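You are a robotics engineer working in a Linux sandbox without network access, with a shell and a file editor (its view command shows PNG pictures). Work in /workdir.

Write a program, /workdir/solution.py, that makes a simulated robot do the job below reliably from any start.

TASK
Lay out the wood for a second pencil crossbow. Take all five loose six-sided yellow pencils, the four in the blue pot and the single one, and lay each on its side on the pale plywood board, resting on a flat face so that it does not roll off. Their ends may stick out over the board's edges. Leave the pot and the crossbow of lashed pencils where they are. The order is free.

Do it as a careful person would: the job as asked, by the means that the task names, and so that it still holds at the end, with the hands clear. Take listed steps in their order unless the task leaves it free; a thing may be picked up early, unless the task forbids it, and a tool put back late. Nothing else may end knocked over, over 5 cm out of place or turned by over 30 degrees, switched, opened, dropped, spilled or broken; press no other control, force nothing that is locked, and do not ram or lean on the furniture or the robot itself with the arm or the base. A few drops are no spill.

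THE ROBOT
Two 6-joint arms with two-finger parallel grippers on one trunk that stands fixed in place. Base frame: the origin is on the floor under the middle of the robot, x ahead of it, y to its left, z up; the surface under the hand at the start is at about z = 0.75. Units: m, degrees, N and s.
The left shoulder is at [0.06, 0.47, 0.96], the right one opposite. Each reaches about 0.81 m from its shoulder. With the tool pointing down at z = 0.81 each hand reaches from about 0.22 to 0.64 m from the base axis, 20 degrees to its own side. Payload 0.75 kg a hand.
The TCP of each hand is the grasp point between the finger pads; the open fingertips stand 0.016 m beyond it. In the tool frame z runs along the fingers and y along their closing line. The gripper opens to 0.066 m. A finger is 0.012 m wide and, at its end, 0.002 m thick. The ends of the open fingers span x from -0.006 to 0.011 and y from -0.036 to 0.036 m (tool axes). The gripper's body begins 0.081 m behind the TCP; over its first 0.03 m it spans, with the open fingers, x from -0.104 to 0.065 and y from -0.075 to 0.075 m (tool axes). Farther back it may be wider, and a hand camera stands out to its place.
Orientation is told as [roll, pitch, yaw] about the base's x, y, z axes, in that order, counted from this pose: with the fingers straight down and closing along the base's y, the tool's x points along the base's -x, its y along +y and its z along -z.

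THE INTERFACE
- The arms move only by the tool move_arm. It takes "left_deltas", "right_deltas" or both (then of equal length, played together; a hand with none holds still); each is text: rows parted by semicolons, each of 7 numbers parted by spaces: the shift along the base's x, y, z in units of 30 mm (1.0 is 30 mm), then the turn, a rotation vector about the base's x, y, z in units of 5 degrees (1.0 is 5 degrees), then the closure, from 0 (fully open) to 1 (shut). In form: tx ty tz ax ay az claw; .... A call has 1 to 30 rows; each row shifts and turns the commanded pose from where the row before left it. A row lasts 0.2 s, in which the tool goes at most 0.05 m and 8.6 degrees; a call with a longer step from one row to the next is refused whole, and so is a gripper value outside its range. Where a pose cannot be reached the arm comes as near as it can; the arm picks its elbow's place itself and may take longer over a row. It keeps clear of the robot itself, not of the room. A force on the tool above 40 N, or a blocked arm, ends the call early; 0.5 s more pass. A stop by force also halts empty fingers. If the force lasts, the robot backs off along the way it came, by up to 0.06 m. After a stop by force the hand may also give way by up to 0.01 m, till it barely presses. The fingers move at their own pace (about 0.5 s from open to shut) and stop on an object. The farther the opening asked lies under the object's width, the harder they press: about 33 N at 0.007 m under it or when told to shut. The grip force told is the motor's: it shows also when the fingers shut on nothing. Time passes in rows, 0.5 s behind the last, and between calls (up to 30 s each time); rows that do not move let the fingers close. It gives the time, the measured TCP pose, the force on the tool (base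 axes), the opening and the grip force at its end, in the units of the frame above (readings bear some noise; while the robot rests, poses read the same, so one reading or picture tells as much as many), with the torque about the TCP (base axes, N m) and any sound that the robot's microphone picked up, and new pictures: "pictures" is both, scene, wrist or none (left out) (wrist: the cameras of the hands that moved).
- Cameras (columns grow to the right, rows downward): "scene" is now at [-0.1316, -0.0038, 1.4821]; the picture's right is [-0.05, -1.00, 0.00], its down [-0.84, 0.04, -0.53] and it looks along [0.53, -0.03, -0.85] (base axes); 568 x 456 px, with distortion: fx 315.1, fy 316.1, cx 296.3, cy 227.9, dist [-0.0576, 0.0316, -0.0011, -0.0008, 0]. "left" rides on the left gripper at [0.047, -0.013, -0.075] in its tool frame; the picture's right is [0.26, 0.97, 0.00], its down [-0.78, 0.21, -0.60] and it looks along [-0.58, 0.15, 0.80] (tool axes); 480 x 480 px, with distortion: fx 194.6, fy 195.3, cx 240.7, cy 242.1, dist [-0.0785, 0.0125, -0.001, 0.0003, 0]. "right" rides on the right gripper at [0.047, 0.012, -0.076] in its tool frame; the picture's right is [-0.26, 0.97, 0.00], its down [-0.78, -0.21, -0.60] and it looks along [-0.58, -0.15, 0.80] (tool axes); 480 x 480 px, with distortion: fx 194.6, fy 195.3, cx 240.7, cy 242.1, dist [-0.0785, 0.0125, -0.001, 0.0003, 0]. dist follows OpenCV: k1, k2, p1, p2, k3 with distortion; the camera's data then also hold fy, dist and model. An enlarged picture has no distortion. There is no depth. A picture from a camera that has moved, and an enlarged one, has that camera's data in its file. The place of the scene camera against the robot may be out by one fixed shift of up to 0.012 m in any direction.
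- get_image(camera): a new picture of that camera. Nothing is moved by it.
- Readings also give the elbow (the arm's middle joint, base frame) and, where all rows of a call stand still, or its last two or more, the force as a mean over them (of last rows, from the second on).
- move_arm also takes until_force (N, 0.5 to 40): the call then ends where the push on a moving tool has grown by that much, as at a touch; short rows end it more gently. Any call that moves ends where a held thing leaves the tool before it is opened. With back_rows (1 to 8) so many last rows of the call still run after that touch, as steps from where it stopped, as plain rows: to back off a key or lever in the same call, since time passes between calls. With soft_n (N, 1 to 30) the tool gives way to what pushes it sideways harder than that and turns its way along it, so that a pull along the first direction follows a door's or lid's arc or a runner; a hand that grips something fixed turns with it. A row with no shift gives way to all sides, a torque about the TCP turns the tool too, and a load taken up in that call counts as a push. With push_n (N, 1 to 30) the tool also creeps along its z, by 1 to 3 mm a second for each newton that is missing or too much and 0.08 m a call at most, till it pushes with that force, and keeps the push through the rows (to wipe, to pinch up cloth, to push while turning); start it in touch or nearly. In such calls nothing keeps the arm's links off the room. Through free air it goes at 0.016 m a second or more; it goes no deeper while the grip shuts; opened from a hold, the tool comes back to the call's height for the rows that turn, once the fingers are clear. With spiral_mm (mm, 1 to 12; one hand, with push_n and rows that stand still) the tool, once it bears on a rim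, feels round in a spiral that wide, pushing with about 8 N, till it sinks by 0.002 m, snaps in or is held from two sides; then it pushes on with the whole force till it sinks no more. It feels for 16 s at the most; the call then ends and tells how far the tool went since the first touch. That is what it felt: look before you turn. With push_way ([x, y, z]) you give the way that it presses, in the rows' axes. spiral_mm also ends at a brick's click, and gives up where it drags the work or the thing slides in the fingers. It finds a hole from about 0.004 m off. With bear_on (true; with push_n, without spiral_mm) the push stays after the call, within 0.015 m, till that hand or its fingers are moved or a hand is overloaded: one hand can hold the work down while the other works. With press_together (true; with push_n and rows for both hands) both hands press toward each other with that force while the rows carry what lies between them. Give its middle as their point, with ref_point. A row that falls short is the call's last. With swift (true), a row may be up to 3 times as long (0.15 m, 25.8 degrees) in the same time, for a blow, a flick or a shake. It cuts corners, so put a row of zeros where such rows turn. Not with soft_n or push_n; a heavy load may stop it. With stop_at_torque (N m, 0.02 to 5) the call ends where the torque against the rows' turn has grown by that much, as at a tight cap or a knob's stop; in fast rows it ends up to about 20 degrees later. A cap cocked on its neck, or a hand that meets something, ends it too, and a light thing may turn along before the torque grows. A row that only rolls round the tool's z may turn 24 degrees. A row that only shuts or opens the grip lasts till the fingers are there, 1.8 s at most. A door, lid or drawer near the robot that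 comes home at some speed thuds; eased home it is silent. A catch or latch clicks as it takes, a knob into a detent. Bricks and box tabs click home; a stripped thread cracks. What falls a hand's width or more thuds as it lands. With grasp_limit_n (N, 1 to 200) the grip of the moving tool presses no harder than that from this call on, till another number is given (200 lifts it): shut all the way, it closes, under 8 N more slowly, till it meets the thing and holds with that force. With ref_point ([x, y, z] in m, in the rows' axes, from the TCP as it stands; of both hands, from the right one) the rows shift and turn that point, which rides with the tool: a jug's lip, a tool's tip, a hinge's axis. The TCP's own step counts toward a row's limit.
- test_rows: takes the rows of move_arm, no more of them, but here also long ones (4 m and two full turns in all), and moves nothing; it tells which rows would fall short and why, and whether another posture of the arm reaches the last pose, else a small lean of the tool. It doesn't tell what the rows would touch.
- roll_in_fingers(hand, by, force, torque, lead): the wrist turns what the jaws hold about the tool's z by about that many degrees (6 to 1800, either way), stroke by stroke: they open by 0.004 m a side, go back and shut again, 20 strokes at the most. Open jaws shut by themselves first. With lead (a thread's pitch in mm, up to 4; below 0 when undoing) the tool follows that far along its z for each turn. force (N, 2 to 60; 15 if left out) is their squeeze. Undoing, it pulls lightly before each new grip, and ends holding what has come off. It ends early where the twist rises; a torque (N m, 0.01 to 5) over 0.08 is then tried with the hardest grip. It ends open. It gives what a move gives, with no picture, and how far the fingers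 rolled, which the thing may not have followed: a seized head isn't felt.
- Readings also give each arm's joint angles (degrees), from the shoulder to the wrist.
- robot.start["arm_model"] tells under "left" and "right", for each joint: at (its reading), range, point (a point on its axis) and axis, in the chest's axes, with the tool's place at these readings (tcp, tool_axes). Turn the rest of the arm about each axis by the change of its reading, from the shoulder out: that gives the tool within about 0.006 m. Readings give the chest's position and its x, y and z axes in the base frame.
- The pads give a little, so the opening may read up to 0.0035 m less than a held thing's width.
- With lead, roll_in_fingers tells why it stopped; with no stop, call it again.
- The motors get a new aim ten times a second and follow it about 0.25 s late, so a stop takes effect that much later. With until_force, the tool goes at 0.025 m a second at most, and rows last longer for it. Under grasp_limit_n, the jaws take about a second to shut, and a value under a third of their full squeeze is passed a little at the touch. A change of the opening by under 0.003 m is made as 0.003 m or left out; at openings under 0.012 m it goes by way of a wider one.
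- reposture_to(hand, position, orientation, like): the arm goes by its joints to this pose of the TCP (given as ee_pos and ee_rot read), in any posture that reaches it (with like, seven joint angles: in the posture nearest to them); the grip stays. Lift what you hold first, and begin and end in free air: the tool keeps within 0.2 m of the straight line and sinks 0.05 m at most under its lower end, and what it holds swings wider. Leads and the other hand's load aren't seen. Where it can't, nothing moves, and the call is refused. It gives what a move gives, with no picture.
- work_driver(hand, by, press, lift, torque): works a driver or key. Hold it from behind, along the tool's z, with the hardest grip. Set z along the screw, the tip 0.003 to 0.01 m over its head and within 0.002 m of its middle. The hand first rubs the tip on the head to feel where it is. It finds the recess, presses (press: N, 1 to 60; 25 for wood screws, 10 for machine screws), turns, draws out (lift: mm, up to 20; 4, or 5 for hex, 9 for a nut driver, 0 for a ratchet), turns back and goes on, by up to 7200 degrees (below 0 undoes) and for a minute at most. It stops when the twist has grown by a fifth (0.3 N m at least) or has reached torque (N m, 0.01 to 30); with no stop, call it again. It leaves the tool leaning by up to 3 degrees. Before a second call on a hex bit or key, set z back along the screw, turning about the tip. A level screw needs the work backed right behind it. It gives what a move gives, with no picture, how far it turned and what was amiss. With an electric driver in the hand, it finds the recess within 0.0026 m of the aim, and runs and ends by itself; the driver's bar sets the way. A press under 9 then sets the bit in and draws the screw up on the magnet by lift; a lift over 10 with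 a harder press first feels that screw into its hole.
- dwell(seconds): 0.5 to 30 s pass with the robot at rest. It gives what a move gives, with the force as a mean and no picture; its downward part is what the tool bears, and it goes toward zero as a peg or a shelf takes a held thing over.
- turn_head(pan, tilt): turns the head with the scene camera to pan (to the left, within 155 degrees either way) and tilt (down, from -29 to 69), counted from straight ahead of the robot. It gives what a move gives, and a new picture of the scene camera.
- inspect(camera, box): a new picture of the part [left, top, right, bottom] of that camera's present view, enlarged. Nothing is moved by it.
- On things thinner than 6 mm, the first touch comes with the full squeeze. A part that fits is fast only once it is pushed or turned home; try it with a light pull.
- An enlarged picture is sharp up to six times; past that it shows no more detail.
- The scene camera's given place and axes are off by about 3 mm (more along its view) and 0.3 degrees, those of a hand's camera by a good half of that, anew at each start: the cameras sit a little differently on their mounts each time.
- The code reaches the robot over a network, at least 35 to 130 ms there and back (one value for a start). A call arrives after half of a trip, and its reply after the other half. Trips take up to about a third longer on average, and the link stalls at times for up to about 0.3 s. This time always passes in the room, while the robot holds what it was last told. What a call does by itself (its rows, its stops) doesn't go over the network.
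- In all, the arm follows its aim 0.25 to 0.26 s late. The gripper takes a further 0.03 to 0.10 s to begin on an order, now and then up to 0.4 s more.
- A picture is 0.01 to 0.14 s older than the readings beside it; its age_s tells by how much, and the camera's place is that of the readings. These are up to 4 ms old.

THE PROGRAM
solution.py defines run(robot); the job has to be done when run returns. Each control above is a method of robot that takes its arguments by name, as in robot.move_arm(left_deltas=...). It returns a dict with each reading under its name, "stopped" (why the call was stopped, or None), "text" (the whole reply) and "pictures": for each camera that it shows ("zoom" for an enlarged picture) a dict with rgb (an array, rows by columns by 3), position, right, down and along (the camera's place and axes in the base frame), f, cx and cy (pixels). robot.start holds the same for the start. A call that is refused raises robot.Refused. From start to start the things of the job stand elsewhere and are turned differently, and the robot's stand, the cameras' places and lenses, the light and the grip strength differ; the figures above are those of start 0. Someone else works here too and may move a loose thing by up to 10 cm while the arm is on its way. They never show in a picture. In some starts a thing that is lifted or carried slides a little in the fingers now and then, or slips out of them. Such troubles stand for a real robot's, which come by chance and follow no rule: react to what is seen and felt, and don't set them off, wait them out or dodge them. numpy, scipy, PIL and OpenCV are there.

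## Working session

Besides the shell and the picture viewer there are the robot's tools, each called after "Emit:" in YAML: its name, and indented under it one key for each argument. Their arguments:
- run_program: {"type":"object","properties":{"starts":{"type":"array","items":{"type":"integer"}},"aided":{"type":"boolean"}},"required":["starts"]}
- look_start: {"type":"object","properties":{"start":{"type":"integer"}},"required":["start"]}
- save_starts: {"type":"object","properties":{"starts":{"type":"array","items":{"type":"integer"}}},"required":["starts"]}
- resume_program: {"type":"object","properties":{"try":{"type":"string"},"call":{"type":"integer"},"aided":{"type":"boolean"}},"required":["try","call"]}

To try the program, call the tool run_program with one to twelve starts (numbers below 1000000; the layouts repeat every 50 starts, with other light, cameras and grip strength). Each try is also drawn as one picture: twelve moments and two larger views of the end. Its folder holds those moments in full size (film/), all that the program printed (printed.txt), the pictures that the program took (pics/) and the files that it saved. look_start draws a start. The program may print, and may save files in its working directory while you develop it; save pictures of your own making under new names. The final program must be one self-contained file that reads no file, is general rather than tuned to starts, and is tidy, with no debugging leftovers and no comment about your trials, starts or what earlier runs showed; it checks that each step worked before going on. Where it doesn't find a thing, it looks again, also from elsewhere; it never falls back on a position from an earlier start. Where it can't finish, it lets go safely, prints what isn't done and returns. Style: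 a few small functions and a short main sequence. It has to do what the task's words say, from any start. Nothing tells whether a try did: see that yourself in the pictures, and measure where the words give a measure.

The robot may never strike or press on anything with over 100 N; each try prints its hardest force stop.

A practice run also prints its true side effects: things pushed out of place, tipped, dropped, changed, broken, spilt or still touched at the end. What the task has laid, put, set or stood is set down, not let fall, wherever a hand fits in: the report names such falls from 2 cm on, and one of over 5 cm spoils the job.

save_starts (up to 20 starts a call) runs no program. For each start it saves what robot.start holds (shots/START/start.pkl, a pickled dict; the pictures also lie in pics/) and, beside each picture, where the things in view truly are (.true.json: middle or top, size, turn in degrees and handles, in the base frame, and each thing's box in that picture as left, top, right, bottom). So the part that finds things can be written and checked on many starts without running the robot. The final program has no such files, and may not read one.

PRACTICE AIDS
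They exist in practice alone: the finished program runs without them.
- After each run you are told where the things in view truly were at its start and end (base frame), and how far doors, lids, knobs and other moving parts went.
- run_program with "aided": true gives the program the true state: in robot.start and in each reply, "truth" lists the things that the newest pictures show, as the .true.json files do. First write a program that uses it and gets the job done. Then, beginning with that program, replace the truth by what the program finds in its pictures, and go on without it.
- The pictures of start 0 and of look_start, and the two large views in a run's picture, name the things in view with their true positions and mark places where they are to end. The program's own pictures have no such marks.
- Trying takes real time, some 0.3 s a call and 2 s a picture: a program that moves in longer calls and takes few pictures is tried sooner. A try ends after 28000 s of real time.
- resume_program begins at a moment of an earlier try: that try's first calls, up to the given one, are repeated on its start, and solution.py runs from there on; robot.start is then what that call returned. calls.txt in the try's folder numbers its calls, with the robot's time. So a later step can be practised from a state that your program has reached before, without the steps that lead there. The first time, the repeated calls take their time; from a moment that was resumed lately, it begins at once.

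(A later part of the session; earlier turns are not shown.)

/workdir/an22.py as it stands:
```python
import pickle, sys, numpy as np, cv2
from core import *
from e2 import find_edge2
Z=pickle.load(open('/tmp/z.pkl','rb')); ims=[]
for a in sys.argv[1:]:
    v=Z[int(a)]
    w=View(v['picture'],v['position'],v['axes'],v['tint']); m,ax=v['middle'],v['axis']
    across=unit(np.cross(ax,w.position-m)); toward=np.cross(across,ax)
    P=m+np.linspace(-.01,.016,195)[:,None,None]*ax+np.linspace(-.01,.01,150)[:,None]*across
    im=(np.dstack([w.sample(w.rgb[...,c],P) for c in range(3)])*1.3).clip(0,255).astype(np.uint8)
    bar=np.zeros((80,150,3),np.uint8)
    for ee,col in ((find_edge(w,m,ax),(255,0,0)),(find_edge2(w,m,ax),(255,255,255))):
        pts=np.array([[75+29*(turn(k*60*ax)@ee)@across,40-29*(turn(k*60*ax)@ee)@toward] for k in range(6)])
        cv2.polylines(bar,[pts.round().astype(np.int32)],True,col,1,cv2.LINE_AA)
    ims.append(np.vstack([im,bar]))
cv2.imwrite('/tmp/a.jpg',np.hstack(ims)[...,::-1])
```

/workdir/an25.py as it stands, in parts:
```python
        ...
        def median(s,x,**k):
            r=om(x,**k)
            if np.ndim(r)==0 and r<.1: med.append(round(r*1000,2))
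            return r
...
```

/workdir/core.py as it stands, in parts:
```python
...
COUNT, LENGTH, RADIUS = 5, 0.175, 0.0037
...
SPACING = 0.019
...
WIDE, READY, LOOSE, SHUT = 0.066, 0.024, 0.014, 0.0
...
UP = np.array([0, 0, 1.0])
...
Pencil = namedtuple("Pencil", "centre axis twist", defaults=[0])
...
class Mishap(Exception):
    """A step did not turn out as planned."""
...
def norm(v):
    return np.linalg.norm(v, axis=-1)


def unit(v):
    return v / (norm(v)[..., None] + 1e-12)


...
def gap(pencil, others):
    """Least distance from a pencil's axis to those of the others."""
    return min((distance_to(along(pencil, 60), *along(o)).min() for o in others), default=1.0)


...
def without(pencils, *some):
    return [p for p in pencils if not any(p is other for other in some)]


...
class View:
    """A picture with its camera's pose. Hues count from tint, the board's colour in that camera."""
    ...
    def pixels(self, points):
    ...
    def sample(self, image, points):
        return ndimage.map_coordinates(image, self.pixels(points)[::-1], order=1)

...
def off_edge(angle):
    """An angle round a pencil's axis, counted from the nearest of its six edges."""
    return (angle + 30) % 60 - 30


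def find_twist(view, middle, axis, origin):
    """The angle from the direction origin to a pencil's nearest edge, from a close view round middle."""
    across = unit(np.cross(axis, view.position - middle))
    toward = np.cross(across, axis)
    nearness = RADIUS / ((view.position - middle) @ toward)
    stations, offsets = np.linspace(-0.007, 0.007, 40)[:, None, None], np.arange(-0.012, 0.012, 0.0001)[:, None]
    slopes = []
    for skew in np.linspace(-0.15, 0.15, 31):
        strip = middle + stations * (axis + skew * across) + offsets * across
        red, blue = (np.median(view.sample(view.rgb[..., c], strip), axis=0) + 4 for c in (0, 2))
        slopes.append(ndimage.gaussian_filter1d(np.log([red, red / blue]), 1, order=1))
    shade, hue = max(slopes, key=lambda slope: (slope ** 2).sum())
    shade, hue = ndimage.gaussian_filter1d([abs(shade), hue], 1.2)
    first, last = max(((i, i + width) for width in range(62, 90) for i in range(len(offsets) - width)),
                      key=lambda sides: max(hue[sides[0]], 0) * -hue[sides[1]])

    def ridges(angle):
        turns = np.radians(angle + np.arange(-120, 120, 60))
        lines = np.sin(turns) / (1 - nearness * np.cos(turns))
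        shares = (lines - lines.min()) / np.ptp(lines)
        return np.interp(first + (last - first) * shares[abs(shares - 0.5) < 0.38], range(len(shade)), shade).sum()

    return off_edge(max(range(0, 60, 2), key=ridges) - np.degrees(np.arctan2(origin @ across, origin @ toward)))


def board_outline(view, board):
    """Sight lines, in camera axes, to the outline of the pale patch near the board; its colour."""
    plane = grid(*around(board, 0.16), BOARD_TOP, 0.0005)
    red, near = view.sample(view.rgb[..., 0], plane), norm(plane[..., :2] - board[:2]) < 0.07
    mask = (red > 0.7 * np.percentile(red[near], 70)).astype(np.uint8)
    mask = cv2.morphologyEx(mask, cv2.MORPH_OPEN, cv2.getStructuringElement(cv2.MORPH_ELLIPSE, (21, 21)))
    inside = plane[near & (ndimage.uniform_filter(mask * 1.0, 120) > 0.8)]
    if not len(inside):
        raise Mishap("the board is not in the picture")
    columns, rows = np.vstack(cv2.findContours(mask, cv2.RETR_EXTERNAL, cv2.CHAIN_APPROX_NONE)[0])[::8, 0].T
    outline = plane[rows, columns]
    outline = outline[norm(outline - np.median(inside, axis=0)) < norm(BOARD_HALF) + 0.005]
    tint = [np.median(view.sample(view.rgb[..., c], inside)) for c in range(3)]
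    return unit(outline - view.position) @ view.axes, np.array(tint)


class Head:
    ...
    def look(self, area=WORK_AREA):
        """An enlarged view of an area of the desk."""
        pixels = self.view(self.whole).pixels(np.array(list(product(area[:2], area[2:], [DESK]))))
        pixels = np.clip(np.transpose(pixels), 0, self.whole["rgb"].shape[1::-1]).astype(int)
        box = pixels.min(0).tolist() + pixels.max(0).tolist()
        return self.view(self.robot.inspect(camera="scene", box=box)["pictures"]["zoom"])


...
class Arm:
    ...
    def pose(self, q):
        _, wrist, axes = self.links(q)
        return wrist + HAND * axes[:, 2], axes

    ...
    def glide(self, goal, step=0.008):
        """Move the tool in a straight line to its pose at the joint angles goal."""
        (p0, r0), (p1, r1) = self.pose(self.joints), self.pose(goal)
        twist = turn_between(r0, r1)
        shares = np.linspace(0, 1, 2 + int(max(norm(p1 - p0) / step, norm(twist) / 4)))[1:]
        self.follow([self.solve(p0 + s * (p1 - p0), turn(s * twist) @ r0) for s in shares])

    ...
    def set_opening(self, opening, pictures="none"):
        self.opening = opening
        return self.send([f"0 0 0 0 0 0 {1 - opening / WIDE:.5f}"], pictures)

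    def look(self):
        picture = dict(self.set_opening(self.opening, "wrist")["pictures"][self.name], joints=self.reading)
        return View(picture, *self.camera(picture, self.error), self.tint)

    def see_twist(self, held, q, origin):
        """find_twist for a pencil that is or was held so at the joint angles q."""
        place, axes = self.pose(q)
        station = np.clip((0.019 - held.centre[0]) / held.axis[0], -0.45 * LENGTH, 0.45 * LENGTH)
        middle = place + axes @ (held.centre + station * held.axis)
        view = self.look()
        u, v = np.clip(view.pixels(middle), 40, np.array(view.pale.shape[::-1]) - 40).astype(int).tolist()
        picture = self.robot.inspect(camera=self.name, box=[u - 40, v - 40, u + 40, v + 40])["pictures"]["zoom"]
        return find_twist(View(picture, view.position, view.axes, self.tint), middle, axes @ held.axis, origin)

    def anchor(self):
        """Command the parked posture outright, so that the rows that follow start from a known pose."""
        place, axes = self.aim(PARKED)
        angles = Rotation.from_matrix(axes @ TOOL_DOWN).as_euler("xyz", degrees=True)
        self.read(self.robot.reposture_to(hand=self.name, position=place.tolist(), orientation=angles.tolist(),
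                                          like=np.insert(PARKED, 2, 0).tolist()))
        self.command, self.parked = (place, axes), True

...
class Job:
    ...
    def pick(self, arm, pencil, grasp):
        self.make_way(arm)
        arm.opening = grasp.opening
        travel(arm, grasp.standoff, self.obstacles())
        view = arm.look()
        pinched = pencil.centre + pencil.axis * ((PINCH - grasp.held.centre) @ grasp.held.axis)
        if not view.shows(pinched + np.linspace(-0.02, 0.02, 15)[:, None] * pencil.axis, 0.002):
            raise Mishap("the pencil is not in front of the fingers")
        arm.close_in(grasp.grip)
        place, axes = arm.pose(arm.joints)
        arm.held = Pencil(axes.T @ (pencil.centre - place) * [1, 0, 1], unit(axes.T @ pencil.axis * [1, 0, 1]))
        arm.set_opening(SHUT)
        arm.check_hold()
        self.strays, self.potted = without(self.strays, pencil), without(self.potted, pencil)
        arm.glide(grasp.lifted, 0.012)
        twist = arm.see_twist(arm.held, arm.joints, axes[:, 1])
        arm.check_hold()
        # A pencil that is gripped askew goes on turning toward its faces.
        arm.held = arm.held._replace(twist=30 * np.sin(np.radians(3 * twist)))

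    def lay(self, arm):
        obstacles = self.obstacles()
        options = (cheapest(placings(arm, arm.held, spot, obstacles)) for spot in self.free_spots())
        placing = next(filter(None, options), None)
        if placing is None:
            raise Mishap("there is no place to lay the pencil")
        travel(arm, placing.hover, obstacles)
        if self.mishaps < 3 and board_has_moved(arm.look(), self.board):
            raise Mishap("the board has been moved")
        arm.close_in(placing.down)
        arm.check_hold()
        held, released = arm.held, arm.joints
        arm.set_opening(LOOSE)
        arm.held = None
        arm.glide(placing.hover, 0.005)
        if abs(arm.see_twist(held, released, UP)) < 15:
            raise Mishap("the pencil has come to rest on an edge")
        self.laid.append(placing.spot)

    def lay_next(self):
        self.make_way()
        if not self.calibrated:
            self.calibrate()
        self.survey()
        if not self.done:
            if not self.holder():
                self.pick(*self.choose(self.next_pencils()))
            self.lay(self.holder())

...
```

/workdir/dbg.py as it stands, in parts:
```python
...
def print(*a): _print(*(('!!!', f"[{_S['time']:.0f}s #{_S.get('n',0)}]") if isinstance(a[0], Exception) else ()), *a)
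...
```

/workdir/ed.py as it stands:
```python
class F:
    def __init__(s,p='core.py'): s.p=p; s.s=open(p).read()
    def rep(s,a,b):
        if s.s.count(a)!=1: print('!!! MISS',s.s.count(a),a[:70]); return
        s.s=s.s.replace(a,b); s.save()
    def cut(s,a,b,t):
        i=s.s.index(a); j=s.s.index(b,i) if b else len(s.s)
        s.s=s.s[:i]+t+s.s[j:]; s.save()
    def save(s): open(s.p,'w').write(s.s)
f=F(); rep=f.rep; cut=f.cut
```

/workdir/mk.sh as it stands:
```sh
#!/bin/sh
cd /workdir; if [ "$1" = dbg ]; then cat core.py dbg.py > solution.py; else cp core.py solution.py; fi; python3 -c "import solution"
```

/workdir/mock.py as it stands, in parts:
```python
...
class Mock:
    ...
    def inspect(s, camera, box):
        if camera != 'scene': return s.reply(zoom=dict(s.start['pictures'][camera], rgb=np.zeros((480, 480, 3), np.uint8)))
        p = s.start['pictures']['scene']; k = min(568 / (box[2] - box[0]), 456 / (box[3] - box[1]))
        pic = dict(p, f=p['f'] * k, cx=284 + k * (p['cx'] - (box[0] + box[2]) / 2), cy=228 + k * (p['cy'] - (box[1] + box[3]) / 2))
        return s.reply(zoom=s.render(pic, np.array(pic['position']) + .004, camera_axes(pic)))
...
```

View /tmp/a.jpg

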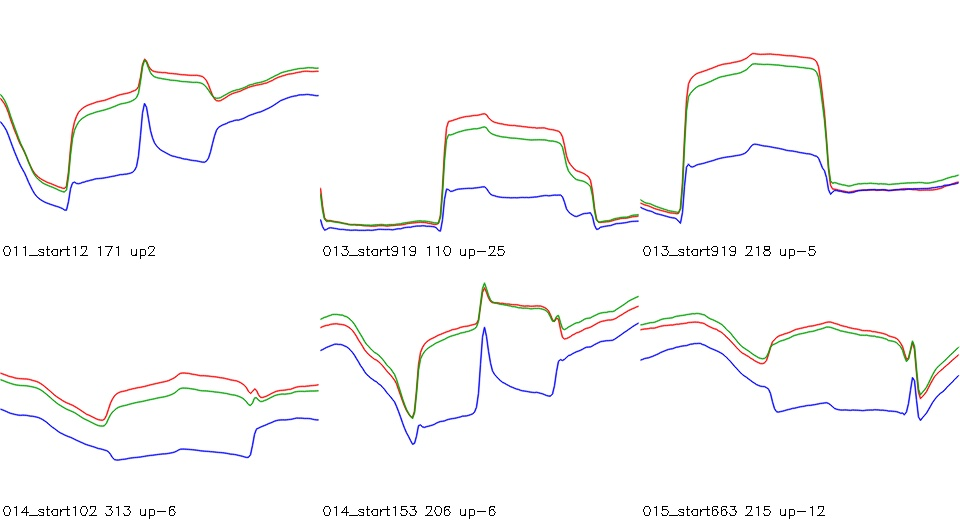

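```bash
cd /workdir && cat > e3.py <<'E'
import pickle
from core import *
P=pickle.load(open('/tmp/p.pkl','rb')); G=ndimage.gaussian_filter1d
for p in P:
    hue=G(G(np.log(p['p'][0]/p['p'][2]),1,order=1),1.2)
    p['fl']=max(((i,i+w) for w in range(62,90) for i in range(240-w)),key=lambda s:max(hue[s[0]],0)*-hue[s[1]])
A=np.arange(0,60,2)
def scores(p,order,sig,sm,lim,ch):
    L=np.log(p['p'][ch]); d=np.gradient(G(L,sig,order=1),axis=1) if order==2 else G(L,sig,order=1)
    shade=G(norm(d.T),sm); first,last=p['fl']; out=[]
    for a in A:
        t=np.radians(a+np.arange(-120,120,60)); l=np.sin(t)/(1-p['near']*np.cos(t)); s=(l-l.min())/np.ptp(l)
        out.append(np.interp(first+(last-first)*s[abs(s-.5)<lim],range(240),shade).sum())
    return np.array(out)
if __name__=='__main__':
  for par in [(1,1,1.2,.38,[0]),(1,1,1.2,.3,[0])]+[(2,s,m,l,c) for s,m in((1,2),(1.5,2.5),(2,3)) for l in (.28,.33) for c in([0],[0,1,2])]:
    M=[]
    for i,p in enumerate(P):
        if not p['down']: continue
        s=scores(p,*par); e=abs(off_edge(A-p['up']))<15; r=s[e].max()/s[~e].max(); tw=abs(off_edge(A[s.argmax()]-p['up']))
        M.append((round(r if p['edge'] else 1/r,1),i,p['edge'],tw if p['edge'] else 30-tw))
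    print(par,'edge',[float(m[0]) for m in M if m[2]],'flat',[f'{m[0]}@{m[1]}' for m in sorted(M) if not m[2]][:4],'err',np.percentile([m[3] for m in M],[50,95,100]).round())
E
python3 e3.py
```

```text
(1, 1, 1.2, 0.38, [0]) edge [6.1, 15.2, 1.1, 1.3, 5.1, 1.1] flat ['1.8@295', '2.1@311', '2.3@23', '2.3@201'] err [1. 4. 6.]
(1, 1, 1.2, 0.3, [0]) edge [6.1, 17.3, 1.3, 1.4, 6.3, 1.0] flat ['1.3@75', '1.7@249', '1.7@278', '1.8@295'] err [ 1.  4. 14.]
(2, 1, 2, 0.28, [0]) edge [23.7, 17.1, 2.7, 4.3, 19.3, 2.0] flat ['1.8@295', '2.1@23', '2.7@75', '2.8@323'] err [ 2.  5. 10.]
(2, 1, 2, 0.28, [0, 1, 2]) edge [18.4, 17.5, 3.9, 4.0, 10.5, 3.1] flat ['2.0@181', '2.2@295', '2.8@23', '3.0@252'] err [2. 5. 7.]
(2, 1, 2, 0.33, [0]) edge [19.3, 21.9, 2.6, 4.2, 19.3, 1.1] flat ['1.8@295', '2.1@23', '2.8@323', '2.9@151'] err [ 2.  6. 12.]
(2, 1, 2, 0.33, [0, 1, 2]) edge [18.4, 23.2, 3.9, 3.6, 10.5, 2.1] flat ['2.0@181', '2.0@206', '2.0@295', '2.6@201'] err [ 2.  5. 12.]
(2, 1.5, 2.5, 0.28, [0]) edge [10.7, 19.0, 2.5, 4.2, 9.4, 1.7] flat ['1.5@75', '1.7@23', '1.9@295', '2.3@181'] err [ 3.  6. 10.]
(2, 1.5, 2.5, 0.28, [0, 1, 2]) edge [8.8, 13.9, 3.9, 4.0, 6.3, 2.8] flat ['1.4@181', '1.9@23', '1.9@252', '2.0@295'] err [ 2.  5. 10.]
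(2, 1.5, 2.5, 0.33, [0]) edge [10.7, 22.1, 1.9, 3.8, 9.4, 1.4] flat ['1.6@295', '1.7@23', '1.7@206', '2.1@201'] err [ 2.  6. 12.]
(2, 1.5, 2.5, 0.33, [0, 1, 2]) edge [8.8, 16.6, 3.4, 3.6, 6.3, 2.4] flat ['1.2@206', '1.3@181', '1.5@201', '1.7@295'] err [ 2.  6. 12.]
(2, 2, 3, 0.28, [0]) edge [5.4, 13.4, 2.1, 3.0, 6.0, 1.4] flat ['0.8@75', '1.4@23', '1.7@295', '1.8@181'] err [ 3.  8. 18.]
(2, 2, 3, 0.28, [0, 1, 2]) edge [4.8, 9.8, 3.5, 2.8, 4.3, 2.2] flat ['1.0@181', '1.4@252', '1.5@23', '1.5@75'] err [ 3.  9. 11.]
(2, 2, 3, 0.33, [0]) edge [5.4, 14.6, 0.6, 2.5, 6.0, 1.5] flat ['1.1@206', '1.4@23', '1.4@201', '1.5@295'] err [ 2.  7. 27.]
(2, 2, 3, 0.33, [0, 1, 2]) edge [4.8, 11.0, 1.2, 2.5, 4.3, 2.2] flat ['0.8@206', '0.9@181', '1.0@201', '1.3@175'] err [ 2.  7. 17.]
```

```bash
cd /workdir && python3 - <<'E'
from ed import *
cut('def find_twist','def board_outline','''def cross_section(view, middle, axis, across):
    """The slopes of the three colours across a pencil, in steps of 0.1 mm, along its sharpest direction."""
    stations, offsets = np.linspace(-0.007, 0.007, 80), np.arange(-0.012, 0.012, 0.0001)
    slopes = []
    for skew in np.linspace(-0.15, 0.15, 31):
        strip = middle + stations[:, None, None] * (axis + skew * across) + offsets[:, None] * across
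        colours = [np.median(view.sample(view.rgb[..., c], strip), axis=0) + 4 for c in range(3)]
        slopes.append(ndimage.gaussian_filter1d(np.log(colours), 1, order=1))
    return max(slopes, key=lambda slope: (slope[0] ** 2 + (slope[0] - slope[2]) ** 2).sum())


def find_twist(view, middle, axis, origin):
    """The angle from the direction origin to a pencil's nearest edge, from a close view round middle."""
    across = unit(np.cross(axis, view.position - middle))
    toward = np.cross(across, axis)
    nearness = RADIUS / ((view.position - middle) @ toward)
    slopes = cross_section(view, middle, axis, across)
    yellowing = ndimage.gaussian_filter1d(slopes[0] - slopes[2], 1.2)
    first, last = max(((i, i + width) for width in range(62, 90) for i in range(len(yellowing) - width)),
                      key=lambda sides: max(yellowing[sides[0]], 0) * -yellowing[sides[1]])
    creases = ndimage.gaussian_filter1d(norm(np.gradient(slopes, axis=1).T), 2)

    def evidence(angle):
        turns = np.radians(angle + np.arange(-120, 120, 60))
        lines = np.sin(turns) / (1 - nearness * np.cos(turns))
        shares = (lines - lines.min()) / np.ptp(lines)
        inner = first + (last - first) * shares[abs(shares - 0.5) < 0.29]
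        return np.interp(inner, range(len(creases)), creases).sum()

    return off_edge(max(range(0, 60, 2), key=evidence) - np.degrees(np.arctan2(origin @ across, origin @ toward)))


''')
cut('    def see_twist','    def anchor','''    def see_twist(self, view, pencil, origin):
        """find_twist for a pencil just beside the fingers, by enlarging the present view."""
        place, axes = self.pose(self.joints)
        station = (0.019 - (pencil.centre - place) @ axes[:, 0]) / (pencil.axis @ axes[:, 0])
        middle = pencil.centre + np.clip(station, -0.44 * LENGTH, 0.44 * LENGTH) * pencil.axis
        u, v = np.clip(view.pixels(middle), 40, np.array(view.pale.shape[::-1]) - 40).astype(int).tolist()
        picture = self.robot.inspect(camera=self.name, box=[u - 40, v - 40, u + 40, v + 40])["pictures"]["zoom"]
        return find_twist(View(picture, view.position, view.axes, self.tint), middle, pencil.axis, origin)

''')
rep('''        twist = arm.see_twist(arm.held, arm.joints, axes[:, 1])
''','''        place, axes = arm.pose(arm.joints)
        twist = arm.see_twist(arm.look(), Pencil(place + axes @ arm.held.centre, axes @ arm.held.axis), axes[:, 1])
''')
cut('        held, released = arm.held','    def lay_next','''        arm.set_opening(LOOSE)
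        arm.held = None
        arm.glide(placing.hover, 0.005)
        self.laid.append(placing.spot)
        self.check_faces(arm, [p for p in self.laid if gap(p, [placing.spot]) < 1.5 * SPACING])

    def check_faces(self, arm, pencils):
        """A pencil that balances on an edge does not count as laid."""
        view = arm.look()
        balancing = [p for p in pencils if abs(arm.see_twist(view, p, UP)) < 15]
        self.laid = without(self.laid, *balancing)
        if balancing:
            raise Mishap("a pencil has come to rest on an edge")

''')
E
python3 - <<'E'
import sys; sys.path.insert(0,'/workdir')
import pickle, core_v3
from core import *
Z=pickle.load(open('/tmp/z.pkl','rb'))
for i,v in enumerate(Z):
    w=View(v['picture'],v['position'],v['axes'],v['tint']); o=UP if v['middle'][2]<.785 else v.get('origin',np.array([0,1.,0]))
    a,b=(f(w,v['middle'],v['axis'],o) for f in(core_v3.find_twist,find_twist))
    if abs(off_edge(a-b))>6: print(i,v['run'],v['n'],v['middle'][2]<.785,round(a),round(b))
E
python3 mock.py 24 28 | cut -c1-200; ./mk.sh dbg; cp core.py core_v4.py
```

```text
20 010_start6 70 False -6 6
30 011_start0 70 False 7 -5
35 011_start0 139 True -29 23
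40 011_start10 64 False 4 14
54 011_start10 295 False 23 -5
70 011_start12 132 False 0 8
90 011_start7 100 False 16 28
98 011_start8 76 False -2 6
108 011_start9 71 False -3 7
132 013_start2015 164 False 26 10
140 013_start366 107 False -5 -19
141 013_start366 116 True 29 -23
148 013_start401 67 False 2 -6
178 013_start868 70 False -3 5
188 013_start919 69 False 2 -6
212 014_start102 269 False 20 -8
213 014_start102 304 False 2 -26
215 014_start102 344 False 9 -27
231 014_start204 70 False -1 7
249 014_start310 79 True -28 22
277 015_start310 68 False 5 13
278 015_start310 78 True -28 22
301 015_start558 109 False -3 5
316 015_start611 174 False 23 9
320 015_start611 282 False 19 11
327 015_start663 132 False -14 6
331 015_start663 215 True 28 4
24 on=5 pot [ 0.32 -0.25] board [ 0.39 -0.06 83.78] sim 591 cpu 20 worst 0.0033 right@443 | 
25 on=5 pot [ 0.32 -0.2 ] board [ 0.37  0.06 13.17] sim 556 cpu 18 worst 0.0033 right@329 | 
26 on=5 pot [ 0.27 -0.25] board [ 0.3   0.08 43.16] sim 493 cpu 17 worst 0.0034 right@440 | 
27 on=5 pot [ 0.27 -0.25] board [  0.37  -0.05 160.23] sim 496 cpu 18 worst -0.0329 right@11 | 
```

```bash
cd /workdir && sed -i 's/from e2 import find_edge2/import core_v3/; s/((find_edge(w,m,ax),(255,0,0)),(find_edge2(w,m,ax),(255,255,255)))/((turn(core_v3.find_twist(w,m,ax,toward)*ax)@toward,(255,0,0)),(turn(find_twist(w,m,ax,toward)*ax)@toward,(255,255,255)))/' an22.py && python3 an22.py 132 140 212 213 215 316 327; python3 -c "
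import pickle
s=pickle.load(open('shots/7/start.pkl','rb')); print(s['right_ee_pos'],s['left_ee_pos'])"
```

```text
[0.4887, -0.3477, 0.9799] [0.3502, 0.0475, 0.9557]
```

View /tmp/a.jpg

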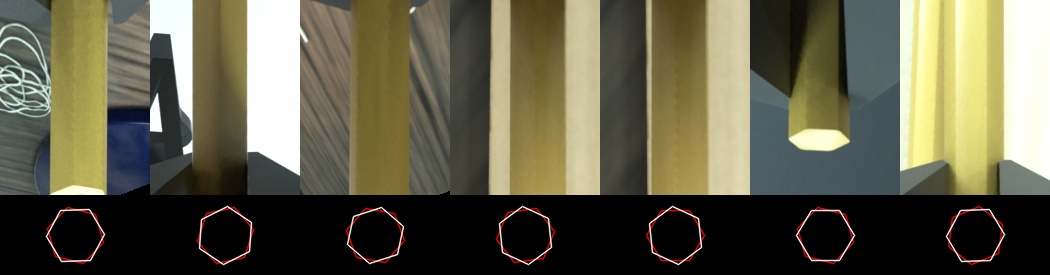

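Emit:
run_program:
  starts: [20,1021,52022,730023,4424,98025,126,310027,678]

```text
start 20: the program ran to its end; ended at 838 s after 308 calls; force stops 0; side effects: none; picture: runs/016_start20/film.png
truly, at the start (base frame, m): yellow pencil middle [0.378, -0.227, 0.84], turned -90.0 degrees; plywood board middle [0.283, -0.015, 0.756], turned 42.0 degrees; yellow pencil middle [0.397, -0.192, 0.84], turned -90.0 degrees; yellow pencil middle [0.361, -0.173, 0.84], turned -90.0 degrees; yellow pencil middle [0.343, -0.208, 0.84], turned -90.0 degrees; yellow pencil middle [0.39, 0.25, 0.754], turned -90.0 degrees; pencil pot middle [0.37, -0.2, 0.8], turned -90.0 degrees; rubber band middle [0.559, 0.109, 0.751]; knotted rubber band middle [0.574, -0.294, 0.751]; knotted rubber band middle [0.567, -0.355, 0.751]; spare plastic dart middle [0.568, 0.333, 0.756], turned -88.0 degrees; spare plastic dart middle [0.583, 0.333, 0.756], turned -89.0 degrees; red dart tray middle [0.59, 0.33, 0.758], turned -90.0 degrees; spare plastic dart middle [0.598, 0.324, 0.756], turned -90.0 degrees; spare plastic dart middle [0.612, 0.331, 0.756], turned -91.0 degrees
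truly, at the end (base frame, m): yellow pencil middle [0.31, -0.043, 0.765], turned 132.0 degrees; plywood board middle [0.283, -0.015, 0.756], turned 42.0 degrees; yellow pencil middle [0.285, -0.015, 0.766], turned 131.0 degrees; yellow pencil middle [0.257, 0.011, 0.766], turned -48.0 degrees; yellow pencil middle [0.298, -0.031, 0.765], turned -48.0 degrees; yellow pencil middle [0.27, -0.002, 0.766], turned -48.0 degrees; pencil pot middle [0.369, -0.201, 0.8], turned -90.0 degrees; pencil crossbow middle [0.368, -0.765, 0.76], turned -90.0 degrees; knotted rubber band middle [0.567, -0.355, 0.751]; spare plastic dart middle [0.568, 0.333, 0.756], turned -88.0 degrees; spare plastic dart middle [0.583, 0.333, 0.756], turned -89.0 degrees; red dart tray middle [0.59, 0.33, 0.758], turned -90.0 degrees; spare plastic dart middle [0.598, 0.324, 0.756], turned -90.0 degrees
truly, parts that move: red target paddle turns from 0 (shut) to 92 (open) degrees: -0 at the start, -0 to -0 on the way, -0 at the end; lamp head turns from -50 (shut) to 25 (open) degrees: 0 at the start, 0 to 0 on the way, 0 at the end; blue target paddle turns from 0 (shut) to 92 (open) degrees: -0 at the start, -0 to -0 on the way, -0 at the end; clothes peg lever turns from 0 (shut) to 19 (open) degrees: -0 at the start, -0 to -0 on the way, -0 at the end; clothes peg lever turns from 0 (shut) to 19 (open) degrees: -0 at the start, -0 to -0 on the way, -0 at the end; clothes peg lever turns from 0 (shut) to 19 (open) degrees: -0 at the start, -0 to -0 on the way, -0 at the end
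!!! [159s #46] the views of the board do not agree
!!! [297s #85] the views of the board do not agree
All five pencils lie on the board.
real 762 sim 838.1

start 1021: the program ran to its end; ended at 714 s after 262 calls; force stops 0; side effects: none; picture: runs/016_start1021/film.png
truly, at the start (base frame, m): yellow pencil middle [0.328, -0.227, 0.84], turned -90.0 degrees; plywood board middle [0.365, 0.096, 0.756], turned -62.0 degrees; yellow pencil middle [0.347, -0.192, 0.84], turned -90.0 degrees; yellow pencil middle [0.311, -0.173, 0.84], turned -90.0 degrees; yellow pencil middle [0.293, -0.208, 0.84], turned -90.0 degrees; yellow pencil middle [0.34, 0.25, 0.754], turned -90.0 degrees; pencil pot middle [0.32, -0.2, 0.8], turned -90.0 degrees; rubber band middle [0.509, 0.109, 0.751]; knotted rubber band middle [0.524, -0.294, 0.751]; knotted rubber band middle [0.517, -0.355, 0.751]; white plastic dart middle [0.613, -0.32, 0.751], turned -90.0 degrees; spare plastic dart middle [0.518, 0.333, 0.756], turned -88.0 degrees; spare plastic dart middle [0.533, 0.333, 0.756], turned -89.0 degrees; pen barrel middle [0.649, -0.318, 0.754], turned 93.0 degrees; spare plastic dart middle [0.548, 0.324, 0.756], turned -90.0 degrees; red dart tray middle [0.54, 0.33, 0.758], turned -90.0 degrees
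truly, at the end (base frame, m): yellow pencil middle [0.358, 0.114, 0.765], turned 120.0 degrees; plywood board middle [0.365, 0.096, 0.756], turned -62.0 degrees; yellow pencil middle [0.367, 0.097, 0.765], turned -63.0 degrees; yellow pencil middle [0.382, 0.063, 0.765], turned -63.0 degrees; yellow pencil middle [0.371, 0.073, 0.765], turned 113.0 degrees; yellow pencil middle [0.345, 0.128, 0.766], turned -62.0 degrees; pencil pot middle [0.323, -0.204, 0.8], turned -90.0 degrees; knotted rubber band middle [0.517, -0.355, 0.751]; pencil crossbow middle [0.318, -0.765, 0.76], turned -90.0 degrees; spare plastic dart middle [0.518, 0.333, 0.756], turned -88.0 degrees; spare plastic dart middle [0.533, 0.333, 0.756], turned -89.0 degrees; red dart tray middle [0.54, 0.33, 0.758], turned -90.0 degrees; spare plastic dart middle [0.548, 0.324, 0.756], turned -90.0 degrees; clothes peg lever middle [0.564, -0.628, 0.759], turned to -0.0 degrees (shut 0.0, open 19.0); spare plastic dart middle [0.562, 0.331, 0.756], turned -91.0 degrees; clothes peg middle [0.572, -0.625, 0.759], turned -90.0 degrees
truly, parts that move: red target paddle turns from 0 (shut) to 92 (open) degrees: -0 at the start, -0 to -0 on the way, -0 at the end; clothes peg lever turns from 0 (shut) to 19 (open) degrees: -0 at the start, -0 to -0 on the way, -0 at the end; blue target paddle turns from 0 (shut) to 92 (open) degrees: -0 at the start, -0 to -0 on the way, -0 at the end; lamp head turns from -50 (shut) to 25 (open) degrees: 0 at the start, 0 to 0 on the way, 0 at the end; clothes peg lever turns from 0 (shut) to 19 (open) degrees: -0 at the start, -0 to -0 on the way, -0 at the end; clothes peg lever turns from 0 (shut) to 19 (open) degrees: -0 at the start, -0 to -0 on the way, -0 at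 the end
!!! [455s #164] the pencil is not in front of the fingers
!!! [505s #180] the pencil is not in front of the fingers
All five pencils lie on the board.
real 666 sim 714.1

start 52022: the program ran to its end; ended at 2791 s after 1320 calls; force stops 0; side effects: none; picture: runs/016_start52022/film.png
truly, at the start (base frame, m): yellow pencil middle [0.278, -0.277, 0.84], turned -90.0 degrees; plywood board middle [0.306, 0.02, 0.756], turned 33.0 degrees; yellow pencil middle [0.297, -0.242, 0.84], turned -90.0 degrees; yellow pencil middle [0.261, -0.223, 0.84], turned -90.0 degrees; yellow pencil middle [0.243, -0.258, 0.84], turned -90.0 degrees; yellow pencil middle [0.29, 0.2, 0.754], turned -90.0 degrees; rubber band middle [0.458, 0.059, 0.751]; knotted rubber band middle [0.474, -0.344, 0.751]; knotted rubber band middle [0.467, -0.405, 0.751]; pencil pot middle [0.27, -0.25, 0.8], turned -90.0 degrees; white plastic dart middle [0.563, -0.37, 0.751], turned -90.0 degrees; pen barrel middle [0.599, -0.368, 0.754], turned 93.0 degrees; rubber band middle [0.632, 0.05, 0.751]; lamp head middle [0.678, -0.356, 1.219], turned to 0.0 degrees (shut -50.0, open 25.0); spare plastic dart middle [0.468, 0.283, 0.756], turned -88.0 degrees; spare plastic dart middle [0.498, 0.274, 0.756], turned -90.0 degrees
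truly, at the end (base frame, m): yellow pencil middle [0.312, 0.01, 0.765], turned -58.0 degrees; plywood board middle [0.304, 0.024, 0.756], turned 33.0 degrees; yellow pencil middle [0.324, -0.006, 0.765], turned -57.0 degrees; yellow pencil middle [0.298, 0.035, 0.765], turned -60.0 degrees; yellow pencil middle [0.32, -0.116, 0.753], turned 90.0 degrees; yellow pencil middle [0.284, 0.052, 0.766], turned -57.0 degrees; pencil pot middle [0.269, -0.25, 0.8], turned -90.0 degrees; knotted rubber band middle [0.467, -0.405, 0.751]; knotted rubber band middle [0.474, -0.344, 0.751]; spare plastic dart middle [0.468, 0.283, 0.756], turned -88.0 degrees; spare plastic dart middle [0.483, 0.283, 0.756], turned -89.0 degrees; lamp head middle [0.678, -0.356, 1.219], turned to 0.0 degrees (shut -50.0, open 25.0); red dart tray middle [0.49, 0.28, 0.758], turned -90.0 degrees; white plastic dart middle [0.563, -0.37, 0.751], turned -90.0 degrees; spare plastic dart middle [0.498, 0.274, 0.756], turned -90.0 degrees; spare plastic dart middle [0.512, 0.281, 0.756], turned -91.0 degrees
truly, parts that move: lamp head turns from -50 (shut) to 25 (open) degrees: 0 at the start, 0 to 0 on the way, 0 at the end; red target paddle turns from 0 (shut) to 92 (open) degrees: -0 at the start, -0 to -0 on the way, -0 at the end; blue target paddle turns from 0 (shut) to 92 (open) degrees: -0 at the start, -0 to -0 on the way, -0 at the end; clothes peg lever turns from 0 (shut) to 19 (open) degrees: -0 at the start, -0 to -0 on the way, -0 at the end
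Not done: 5 of the five pencils have been laid on the board.
real 2664 sim 2790.5

start 730023: the program ran to its end; ended at 599 s after 227 calls; force stops 0; side effects: none; picture: runs/016_start730023/film.png
truly, at the start (base frame, m): yellow pencil middle [0.328, -0.227, 0.84], turned -90.0 degrees; plywood board middle [0.308, 0.124, 0.756], turned 70.0 degrees; yellow pencil middle [0.347, -0.192, 0.84], turned -90.0 degrees; yellow pencil middle [0.311, -0.173, 0.84], turned -90.0 degrees; yellow pencil middle [0.293, -0.208, 0.84], turned -90.0 degrees; yellow pencil middle [0.34, 0.25, 0.754], turned -90.0 degrees; pencil pot middle [0.32, -0.2, 0.8], turned -90.0 degrees; rubber band middle [0.509, 0.109, 0.751]; spare plastic dart middle [0.518, 0.333, 0.756], turned -88.0 degrees; spare plastic dart middle [0.533, 0.333, 0.756], turned -89.0 degrees; spare plastic dart middle [0.548, 0.324, 0.756], turned -90.0 degrees; red dart tray middle [0.54, 0.33, 0.758], turned -90.0 degrees; knotted rubber band middle [0.524, -0.294, 0.751]; spare plastic dart middle [0.562, 0.331, 0.756], turned -91.0 degrees; rubber band middle [0.682, 0.1, 0.751]; knotted rubber band middle [0.517, -0.355, 0.751]
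truly, at the end (base frame, m): yellow pencil middle [0.325, 0.117, 0.765], turned -20.0 degrees; plywood board middle [0.309, 0.124, 0.756], turned 71.0 degrees; yellow pencil middle [0.305, 0.122, 0.765], turned -21.0 degrees; yellow pencil middle [0.27, 0.136, 0.765], turned -19.0 degrees; yellow pencil middle [0.287, 0.128, 0.765], turned -19.0 degrees; yellow pencil middle [0.343, 0.109, 0.766], turned -19.0 degrees; pencil pot middle [0.318, -0.2, 0.8], turned -89.0 degrees; knotted rubber band middle [0.517, -0.355, 0.751]; pencil crossbow middle [0.318, -0.765, 0.76], turned -90.0 degrees; spare plastic dart middle [0.518, 0.333, 0.756], turned -88.0 degrees; spare plastic dart middle [0.533, 0.333, 0.756], turned -89.0 degrees; red dart tray middle [0.54, 0.33, 0.758], turned -90.0 degrees; clothes peg lever middle [0.564, -0.628, 0.759], turned to -0.0 degrees (shut 0.0, open 19.0); spare plastic dart middle [0.548, 0.324, 0.756], turned -90.0 degrees; clothes peg middle [0.572, -0.625, 0.759], turned -90.0 degrees; spare plastic dart middle [0.562, 0.331, 0.756], turned -91.0 degrees
truly, parts that move: red target paddle turns from 0 (shut) to 92 (open) degrees: -0 at the start, -0 to -0 on the way, -0 at the end; clothes peg lever turns from 0 (shut) to 19 (open) degrees: -0 at the start, -0 to -0 on the way, -0 at the end; blue target paddle turns from 0 (shut) to 92 (open) degrees: -0 at the start, -0 to -0 on the way, -0 at the end; lamp head turns from -50 (shut) to 25 (open) degrees: 0 at the start, 0 to 0 on the way, 0 at the end
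All five pencils lie on the board.
real 576 sim 599.4

start 4424: the program ran to its end; ended at 596 s after 224 calls; force stops 0; side effects: none; picture: runs/016_start4424/film.png
truly, at the start (base frame, m): yellow pencil middle [0.379, -0.227, 0.84], turned -90.0 degrees; plywood board middle [0.291, 0.029, 0.756], turned 30.0 degrees; yellow pencil middle [0.397, -0.192, 0.84], turned -90.0 degrees; yellow pencil middle [0.361, -0.173, 0.84], turned -90.0 degrees; yellow pencil middle [0.343, -0.208, 0.84], turned -90.0 degrees; yellow pencil middle [0.39, 0.25, 0.754], turned -90.0 degrees; pencil pot middle [0.37, -0.2, 0.8], turned -90.0 degrees; knotted rubber band middle [0.574, -0.294, 0.751]; rubber band middle [0.558, 0.109, 0.751]; knotted rubber band middle [0.567, -0.355, 0.751]; white plastic dart middle [0.663, -0.32, 0.751], turned -90.0 degrees; pen barrel middle [0.699, -0.318, 0.754], turned 93.0 degrees; spare plastic dart middle [0.568, 0.333, 0.756], turned -88.0 degrees; spare plastic dart middle [0.583, 0.333, 0.756], turned -89.0 degrees; spare plastic dart middle [0.598, 0.324, 0.756], turned -90.0 degrees; red dart tray middle [0.59, 0.33, 0.758], turned -90.0 degrees
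truly, at the end (base frame, m): yellow pencil middle [0.281, 0.043, 0.765], turned -60.0 degrees; plywood board middle [0.291, 0.029, 0.756], turned 30.0 degrees; yellow pencil middle [0.292, 0.028, 0.765], turned -60.0 degrees; yellow pencil middle [0.31, -0.004, 0.765], turned -60.0 degrees; yellow pencil middle [0.3, 0.013, 0.765], turned -60.0 degrees; yellow pencil middle [0.271, 0.059, 0.766], turned -60.0 degrees; pencil pot middle [0.37, -0.2, 0.8], turned -90.0 degrees; pencil crossbow middle [0.368, -0.765, 0.76], turned -90.0 degrees; spare plastic dart middle [0.568, 0.333, 0.756], turned -88.0 degrees; knotted rubber band middle [0.567, -0.355, 0.751]; spare plastic dart middle [0.583, 0.333, 0.756], turned -89.0 degrees; red dart tray middle [0.59, 0.33, 0.758], turned -90.0 degrees; spare plastic dart middle [0.598, 0.324, 0.756], turned -90.0 degrees; spare plastic dart middle [0.612, 0.331, 0.756], turned -91.0 degrees
truly, parts that move: red target paddle turns from 0 (shut) to 92 (open) degrees: -0 at the start, -0 to -0 on the way, -0 at the end; lamp head turns from -50 (shut) to 25 (open) degrees: 0 at the start, 0 to 0 on the way, 0 at the end; clothes peg lever turns from 0 (shut) to 19 (open) degrees: -0 at the start, -0 to -0 on the way, -0 at the end; clothes peg lever turns from 0 (shut) to 19 (open) degrees: -0 at the start, -0 to -0 on the way, -0 at the end; clothes peg lever turns from 0 (shut) to 19 (open) degrees: -0 at the start, -0 to -0 on the way, -0 at the end; blue target paddle turns from 0 (shut) to 92 (open) degrees: -0 at the start, -0 to -0 on the way, -0 at the end
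All five pencils lie on the board.
real 580 sim 595.6

start 98025: the program ran to its end; ended at 575 s after 224 calls; force stops 0; side effects: none; picture: runs/016_start98025/film.png
truly, at the start (base frame, m): yellow pencil middle [0.379, -0.277, 0.84], turned -90.0 degrees; plywood board middle [0.331, -0.012, 0.756], turned 150.0 degrees; yellow pencil middle [0.397, -0.242, 0.84], turned -90.0 degrees; yellow pencil middle [0.361, -0.223, 0.84], turned -90.0 degrees; yellow pencil middle [0.343, -0.258, 0.84], turned -90.0 degrees; yellow pencil middle [0.39, 0.2, 0.754], turned -90.0 degrees; pencil pot middle [0.37, -0.25, 0.8], turned -90.0 degrees; rubber band middle [0.558, 0.059, 0.751]; knotted rubber band middle [0.567, -0.405, 0.751]; knotted rubber band middle [0.574, -0.344, 0.751]; white plastic dart middle [0.663, -0.37, 0.751], turned -90.0 degrees; spare plastic dart middle [0.568, 0.283, 0.756], turned -88.0 degrees; spare plastic dart middle [0.583, 0.283, 0.756], turned -89.0 degrees; spare plastic dart middle [0.598, 0.274, 0.756], turned -90.0 degrees; red dart tray middle [0.59, 0.28, 0.758], turned -90.0 degrees; lamp head middle [0.778, -0.356, 1.219], turned to 0.0 degrees (shut -50.0, open 25.0)
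truly, at the end (base frame, m): yellow pencil middle [0.323, -0.03, 0.765], turned -120.0 degrees; plywood board middle [0.33, -0.013, 0.756], turned 149.0 degrees; yellow pencil middle [0.329, -0.014, 0.765], turned -121.0 degrees; yellow pencil middle [0.341, 0.002, 0.765], turned -119.0 degrees; yellow pencil middle [0.315, -0.047, 0.765], turned -120.0 degrees; yellow pencil middle [0.346, 0.021, 0.766], turned -121.0 degrees; pencil pot middle [0.371, -0.25, 0.8], turned -93.0 degrees; knotted rubber band middle [0.567, -0.405, 0.751]; knotted rubber band middle [0.574, -0.344, 0.751]; pencil crossbow middle [0.368, -0.815, 0.76], turned -90.0 degrees; spare plastic dart middle [0.568, 0.283, 0.756], turned -88.0 degrees
truly, parts that move: lamp head turns from -50 (shut) to 25 (open) degrees: 0 at the start, 0 to 0 on the way, 0 at the end; red target paddle turns from 0 (shut) to 92 (open) degrees: -0 at the start, -0 to -0 on the way, -0 at the end; blue target paddle turns from 0 (shut) to 92 (open) degrees: -0 at the start, -0 to -0 on the way, -0 at the end; clothes peg lever turns from 0 (shut) to 19 (open) degrees: -0 at the start, -0 to -0 on the way, -0 at the end
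All five pencils lie on the board.
real 555 sim 574.5

start 126: the program ran to its end; ended at 549 s after 221 calls; force stops 0; side effects: none; picture: runs/016_start126/film.png
truly, at the start (base frame, m): yellow pencil middle [0.379, -0.227, 0.84], turned -90.0 degrees; plywood board middle [0.413, 0.028, 0.756], turned 130.0 degrees; yellow pencil middle [0.397, -0.192, 0.84], turned -90.0 degrees; yellow pencil middle [0.361, -0.173, 0.84], turned -90.0 degrees; yellow pencil middle [0.343, -0.208, 0.84], turned -90.0 degrees; yellow pencil middle [0.39, 0.25, 0.754], turned -90.0 degrees; pencil pot middle [0.37, -0.2, 0.8], turned -90.0 degrees; knotted rubber band middle [0.567, -0.355, 0.751]; knotted rubber band middle [0.574, -0.294, 0.751]; rubber band middle [0.558, 0.109, 0.751]; white plastic dart middle [0.663, -0.32, 0.751], turned -90.0 degrees; pen barrel middle [0.699, -0.318, 0.754], turned 93.0 degrees; spare plastic dart middle [0.568, 0.333, 0.756], turned -88.0 degrees; spare plastic dart middle [0.583, 0.333, 0.756], turned -89.0 degrees; spare plastic dart middle [0.598, 0.324, 0.756], turned -90.0 degrees; red dart tray middle [0.59, 0.33, 0.758], turned -90.0 degrees
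truly, at the end (base frame, m): yellow pencil middle [0.4, 0.043, 0.765], turned -50.0 degrees; plywood board middle [0.413, 0.028, 0.756], turned 130.0 degrees; yellow pencil middle [0.426, 0.013, 0.765], turned -50.0 degrees; yellow pencil middle [0.438, -0.001, 0.765], turned -50.0 degrees; yellow pencil middle [0.414, 0.028, 0.765], turned -51.0 degrees; yellow pencil middle [0.388, 0.054, 0.766], turned -51.0 degrees; pencil pot middle [0.37, -0.2, 0.8], turned -90.0 degrees; pencil crossbow middle [0.368, -0.765, 0.76], turned -90.0 degrees; knotted rubber band middle [0.567, -0.355, 0.751]; spare plastic dart middle [0.568, 0.333, 0.756], turned -88.0 degrees; spare plastic dart middle [0.583, 0.333, 0.756], turned -89.0 degrees; red dart tray middle [0.59, 0.33, 0.758], turned -90.0 degrees; spare plastic dart middle [0.598, 0.324, 0.756], turned -90.0 degrees; spare plastic dart middle [0.612, 0.331, 0.756], turned -91.0 degrees
truly, parts that move: red target paddle turns from 0 (shut) to 92 (open) degrees: -0 at the start, -0 to -0 on the way, -0 at the end; lamp head turns from -50 (shut) to 25 (open) degrees: 0 at the start, 0 to 0 on the way, 0 at the end; clothes peg lever turns from 0 (shut) to 19 (open) degrees: -0 at the start, -0 to -0 on the way, -0 at the end; blue target paddle turns from 0 (shut) to 92 (open) degrees: -0 at the start, -0 to -0 on the way, -0 at the end
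All five pencils lie on the board.
real 538 sim 548.6

start 310027: the program ran to its end; ended at 743 s after 277 calls; force stops 0; side effects: none; picture: runs/016_start310027/film.png
truly, at the start (base frame, m): yellow pencil middle [0.329, -0.227, 0.84], turned -90.0 degrees; plywood board middle [0.301, -0.06, 0.756], turned -92.0 degrees; yellow pencil middle [0.347, -0.192, 0.84], turned -90.0 degrees; yellow pencil middle [0.311, -0.173, 0.84], turned -90.0 degrees; yellow pencil middle [0.293, -0.208, 0.84], turned -90.0 degrees; yellow pencil middle [0.34, 0.25, 0.754], turned -90.0 degrees; knotted rubber band middle [0.517, -0.355, 0.751]; knotted rubber band middle [0.524, -0.294, 0.751]; pencil pot middle [0.32, -0.2, 0.8], turned -90.0 degrees; rubber band middle [0.508, 0.109, 0.751]; white plastic dart middle [0.613, -0.32, 0.751], turned -90.0 degrees; pen barrel middle [0.649, -0.318, 0.754], turned 93.0 degrees; clothes peg lever middle [0.564, -0.628, 0.759], turned to -0.0 degrees (shut 0.0, open 19.0); clothes peg middle [0.572, -0.625, 0.759], turned -90.0 degrees; clothes peg middle [0.592, -0.63, 0.759], turned -90.0 degrees; clothes peg lever middle [0.601, -0.627, 0.759], turned to -0.0 degrees (shut 0.0, open 19.0)
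truly, at the end (base frame, m): yellow pencil middle [0.308, -0.061, 0.765], turned 176.0 degrees; plywood board middle [0.307, -0.061, 0.756], turned -93.0 degrees; yellow pencil middle [0.326, -0.062, 0.765], turned 177.0 degrees; yellow pencil middle [0.286, -0.056, 0.765], turned 177.0 degrees; yellow pencil middle [0.265, -0.058, 0.765], turned -3.0 degrees; yellow pencil middle [0.343, -0.066, 0.766], turned -3.0 degrees; pencil pot middle [0.321, -0.199, 0.8], turned -90.0 degrees; knotted rubber band middle [0.517, -0.355, 0.751]; pencil crossbow middle [0.318, -0.765, 0.76], turned -90.0 degrees; spare plastic dart middle [0.518, 0.333, 0.756], turned -88.0 degrees; knotted rubber band middle [0.524, -0.294, 0.751]; spare plastic dart middle [0.533, 0.333, 0.756], turned -89.0 degrees; red dart tray middle [0.54, 0.33, 0.758], turned -90.0 degrees; spare plastic dart middle [0.548, 0.324, 0.756], turned -90.0 degrees; clothes peg lever middle [0.564, -0.628, 0.759], turned to -0.0 degrees (shut 0.0, open 19.0); clothes peg middle [0.572, -0.625, 0.759], turned -90.0 degrees
truly, parts that move: clothes peg lever turns from 0 (shut) to 19 (open) degrees: -0 at the start, -0 to -0 on the way, -0 at the end; clothes peg lever turns from 0 (shut) to 19 (open) degrees: -0 at the start, -0 to -0 on the way, -0 at the end; clothes peg lever turns from 0 (shut) to 19 (open) degrees: -0 at the start, -0 to -0 on the way, -0 at the end; red target paddle turns from 0 (shut) to 92 (open) degrees: -0 at the start, -0 to -0 on the way, -0 at the end; blue target paddle turns from 0 (shut) to 92 (open) degrees: -0 at the start, -0 to -0 on the way, -0 at the end
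!!! [598s #221] a pencil has come to rest on an edge
All five pencils lie on the board.
real 697 sim 743.4

start 678: the program ran to its end; ended at 1214 s after 340 calls; force stops 0; side effects: none; picture: runs/016_start678/film.png
truly, at the start (base frame, m): yellow pencil middle [0.278, -0.277, 0.84], turned -90.0 degrees; plywood board middle [0.249, -0.02, 0.756], turned 88.0 degrees; yellow pencil middle [0.297, -0.242, 0.84], turned -90.0 degrees; yellow pencil middle [0.261, -0.223, 0.84], turned -90.0 degrees; yellow pencil middle [0.243, -0.258, 0.84], turned -90.0 degrees; yellow pencil middle [0.29, 0.2, 0.754], turned -90.0 degrees; rubber band middle [0.458, 0.059, 0.751]; pencil pot middle [0.27, -0.25, 0.8], turned -90.0 degrees; knotted rubber band middle [0.474, -0.344, 0.751]; knotted rubber band middle [0.467, -0.405, 0.751]; rubber band middle [0.632, 0.05, 0.751]; spare plastic dart middle [0.468, 0.283, 0.756], turned -88.0 degrees; spare plastic dart middle [0.498, 0.274, 0.756], turned -90.0 degrees; spare plastic dart middle [0.483, 0.283, 0.756], turned -89.0 degrees; red dart tray middle [0.49, 0.28, 0.758], turned -90.0 degrees; spare plastic dart middle [0.512, 0.281, 0.756], turned -91.0 degrees
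truly, at the end (base frame, m): yellow pencil middle [0.278, -0.277, 0.84], turned -90.0 degrees; plywood board middle [0.249, -0.02, 0.756], turned 88.0 degrees; yellow pencil middle [0.297, -0.242, 0.84], turned -90.0 degrees; yellow pencil middle [0.261, -0.223, 0.84], turned -90.0 degrees; yellow pencil middle [0.243, -0.258, 0.84], turned -90.0 degrees; yellow pencil middle [0.29, 0.2, 0.754], turned -90.0 degrees; pencil pot middle [0.27, -0.25, 0.8], turned -90.0 degrees; knotted rubber band middle [0.467, -0.405, 0.751]; knotted rubber band middle [0.474, -0.344, 0.751]; spare plastic dart middle [0.468, 0.283, 0.756], turned -88.0 degrees; spare plastic dart middle [0.483, 0.283, 0.756], turned -89.0 degrees; red dart tray middle [0.49, 0.28, 0.758], turned -90.0 degrees; lamp head middle [0.678, -0.356, 1.219], turned to 0.0 degrees (shut -50.0, open 25.0); spare plastic dart middle [0.498, 0.274, 0.756], turned -90.0 degrees; white plastic dart middle [0.563, -0.37, 0.751], turned -90.0 degrees; spare plastic dart middle [0.512, 0.281, 0.756], turned -91.0 degrees
truly, parts that move: red target paddle turns from 0 (shut) to 92 (open) degrees: -0 at the start, -0 to -0 on the way, -0 at the end; lamp head turns from -50 (shut) to 25 (open) degrees: 0 at the start, 0 to 0 on the way, 0 at the end; clothes peg lever turns from 0 (shut) to 19 (open) degrees: -0 at the start, -0 to -0 on the way, -0 at the end; blue target paddle turns from 0 (shut) to 92 (open) degrees: -0 at the start, -0 to -0 on the way, -0 at the end
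  return _methods._mean(a, axis=axis, dtype=dtype,
  ret = ret.dtype.type(ret / rcount)
!!! [148s #44] the views of the board do not agree
!!! [290s #82] the views of the board do not agree
!!! [418s #119] the views of the board do not agree
!!! [555s #156] the views of the board do not agree
!!! [678s #191] the views of the board do not agree
!!! [816s #229] the views of the board do not agree
!!! [954s #267] the views of the board do not agree
!!! [1077s #302] the views of the board do not agree
!!! [1214s #340] the views of the board do not agree
Not done: 0 of the five pencils have been laid on the board.
real 1003 sim 1214.2
```

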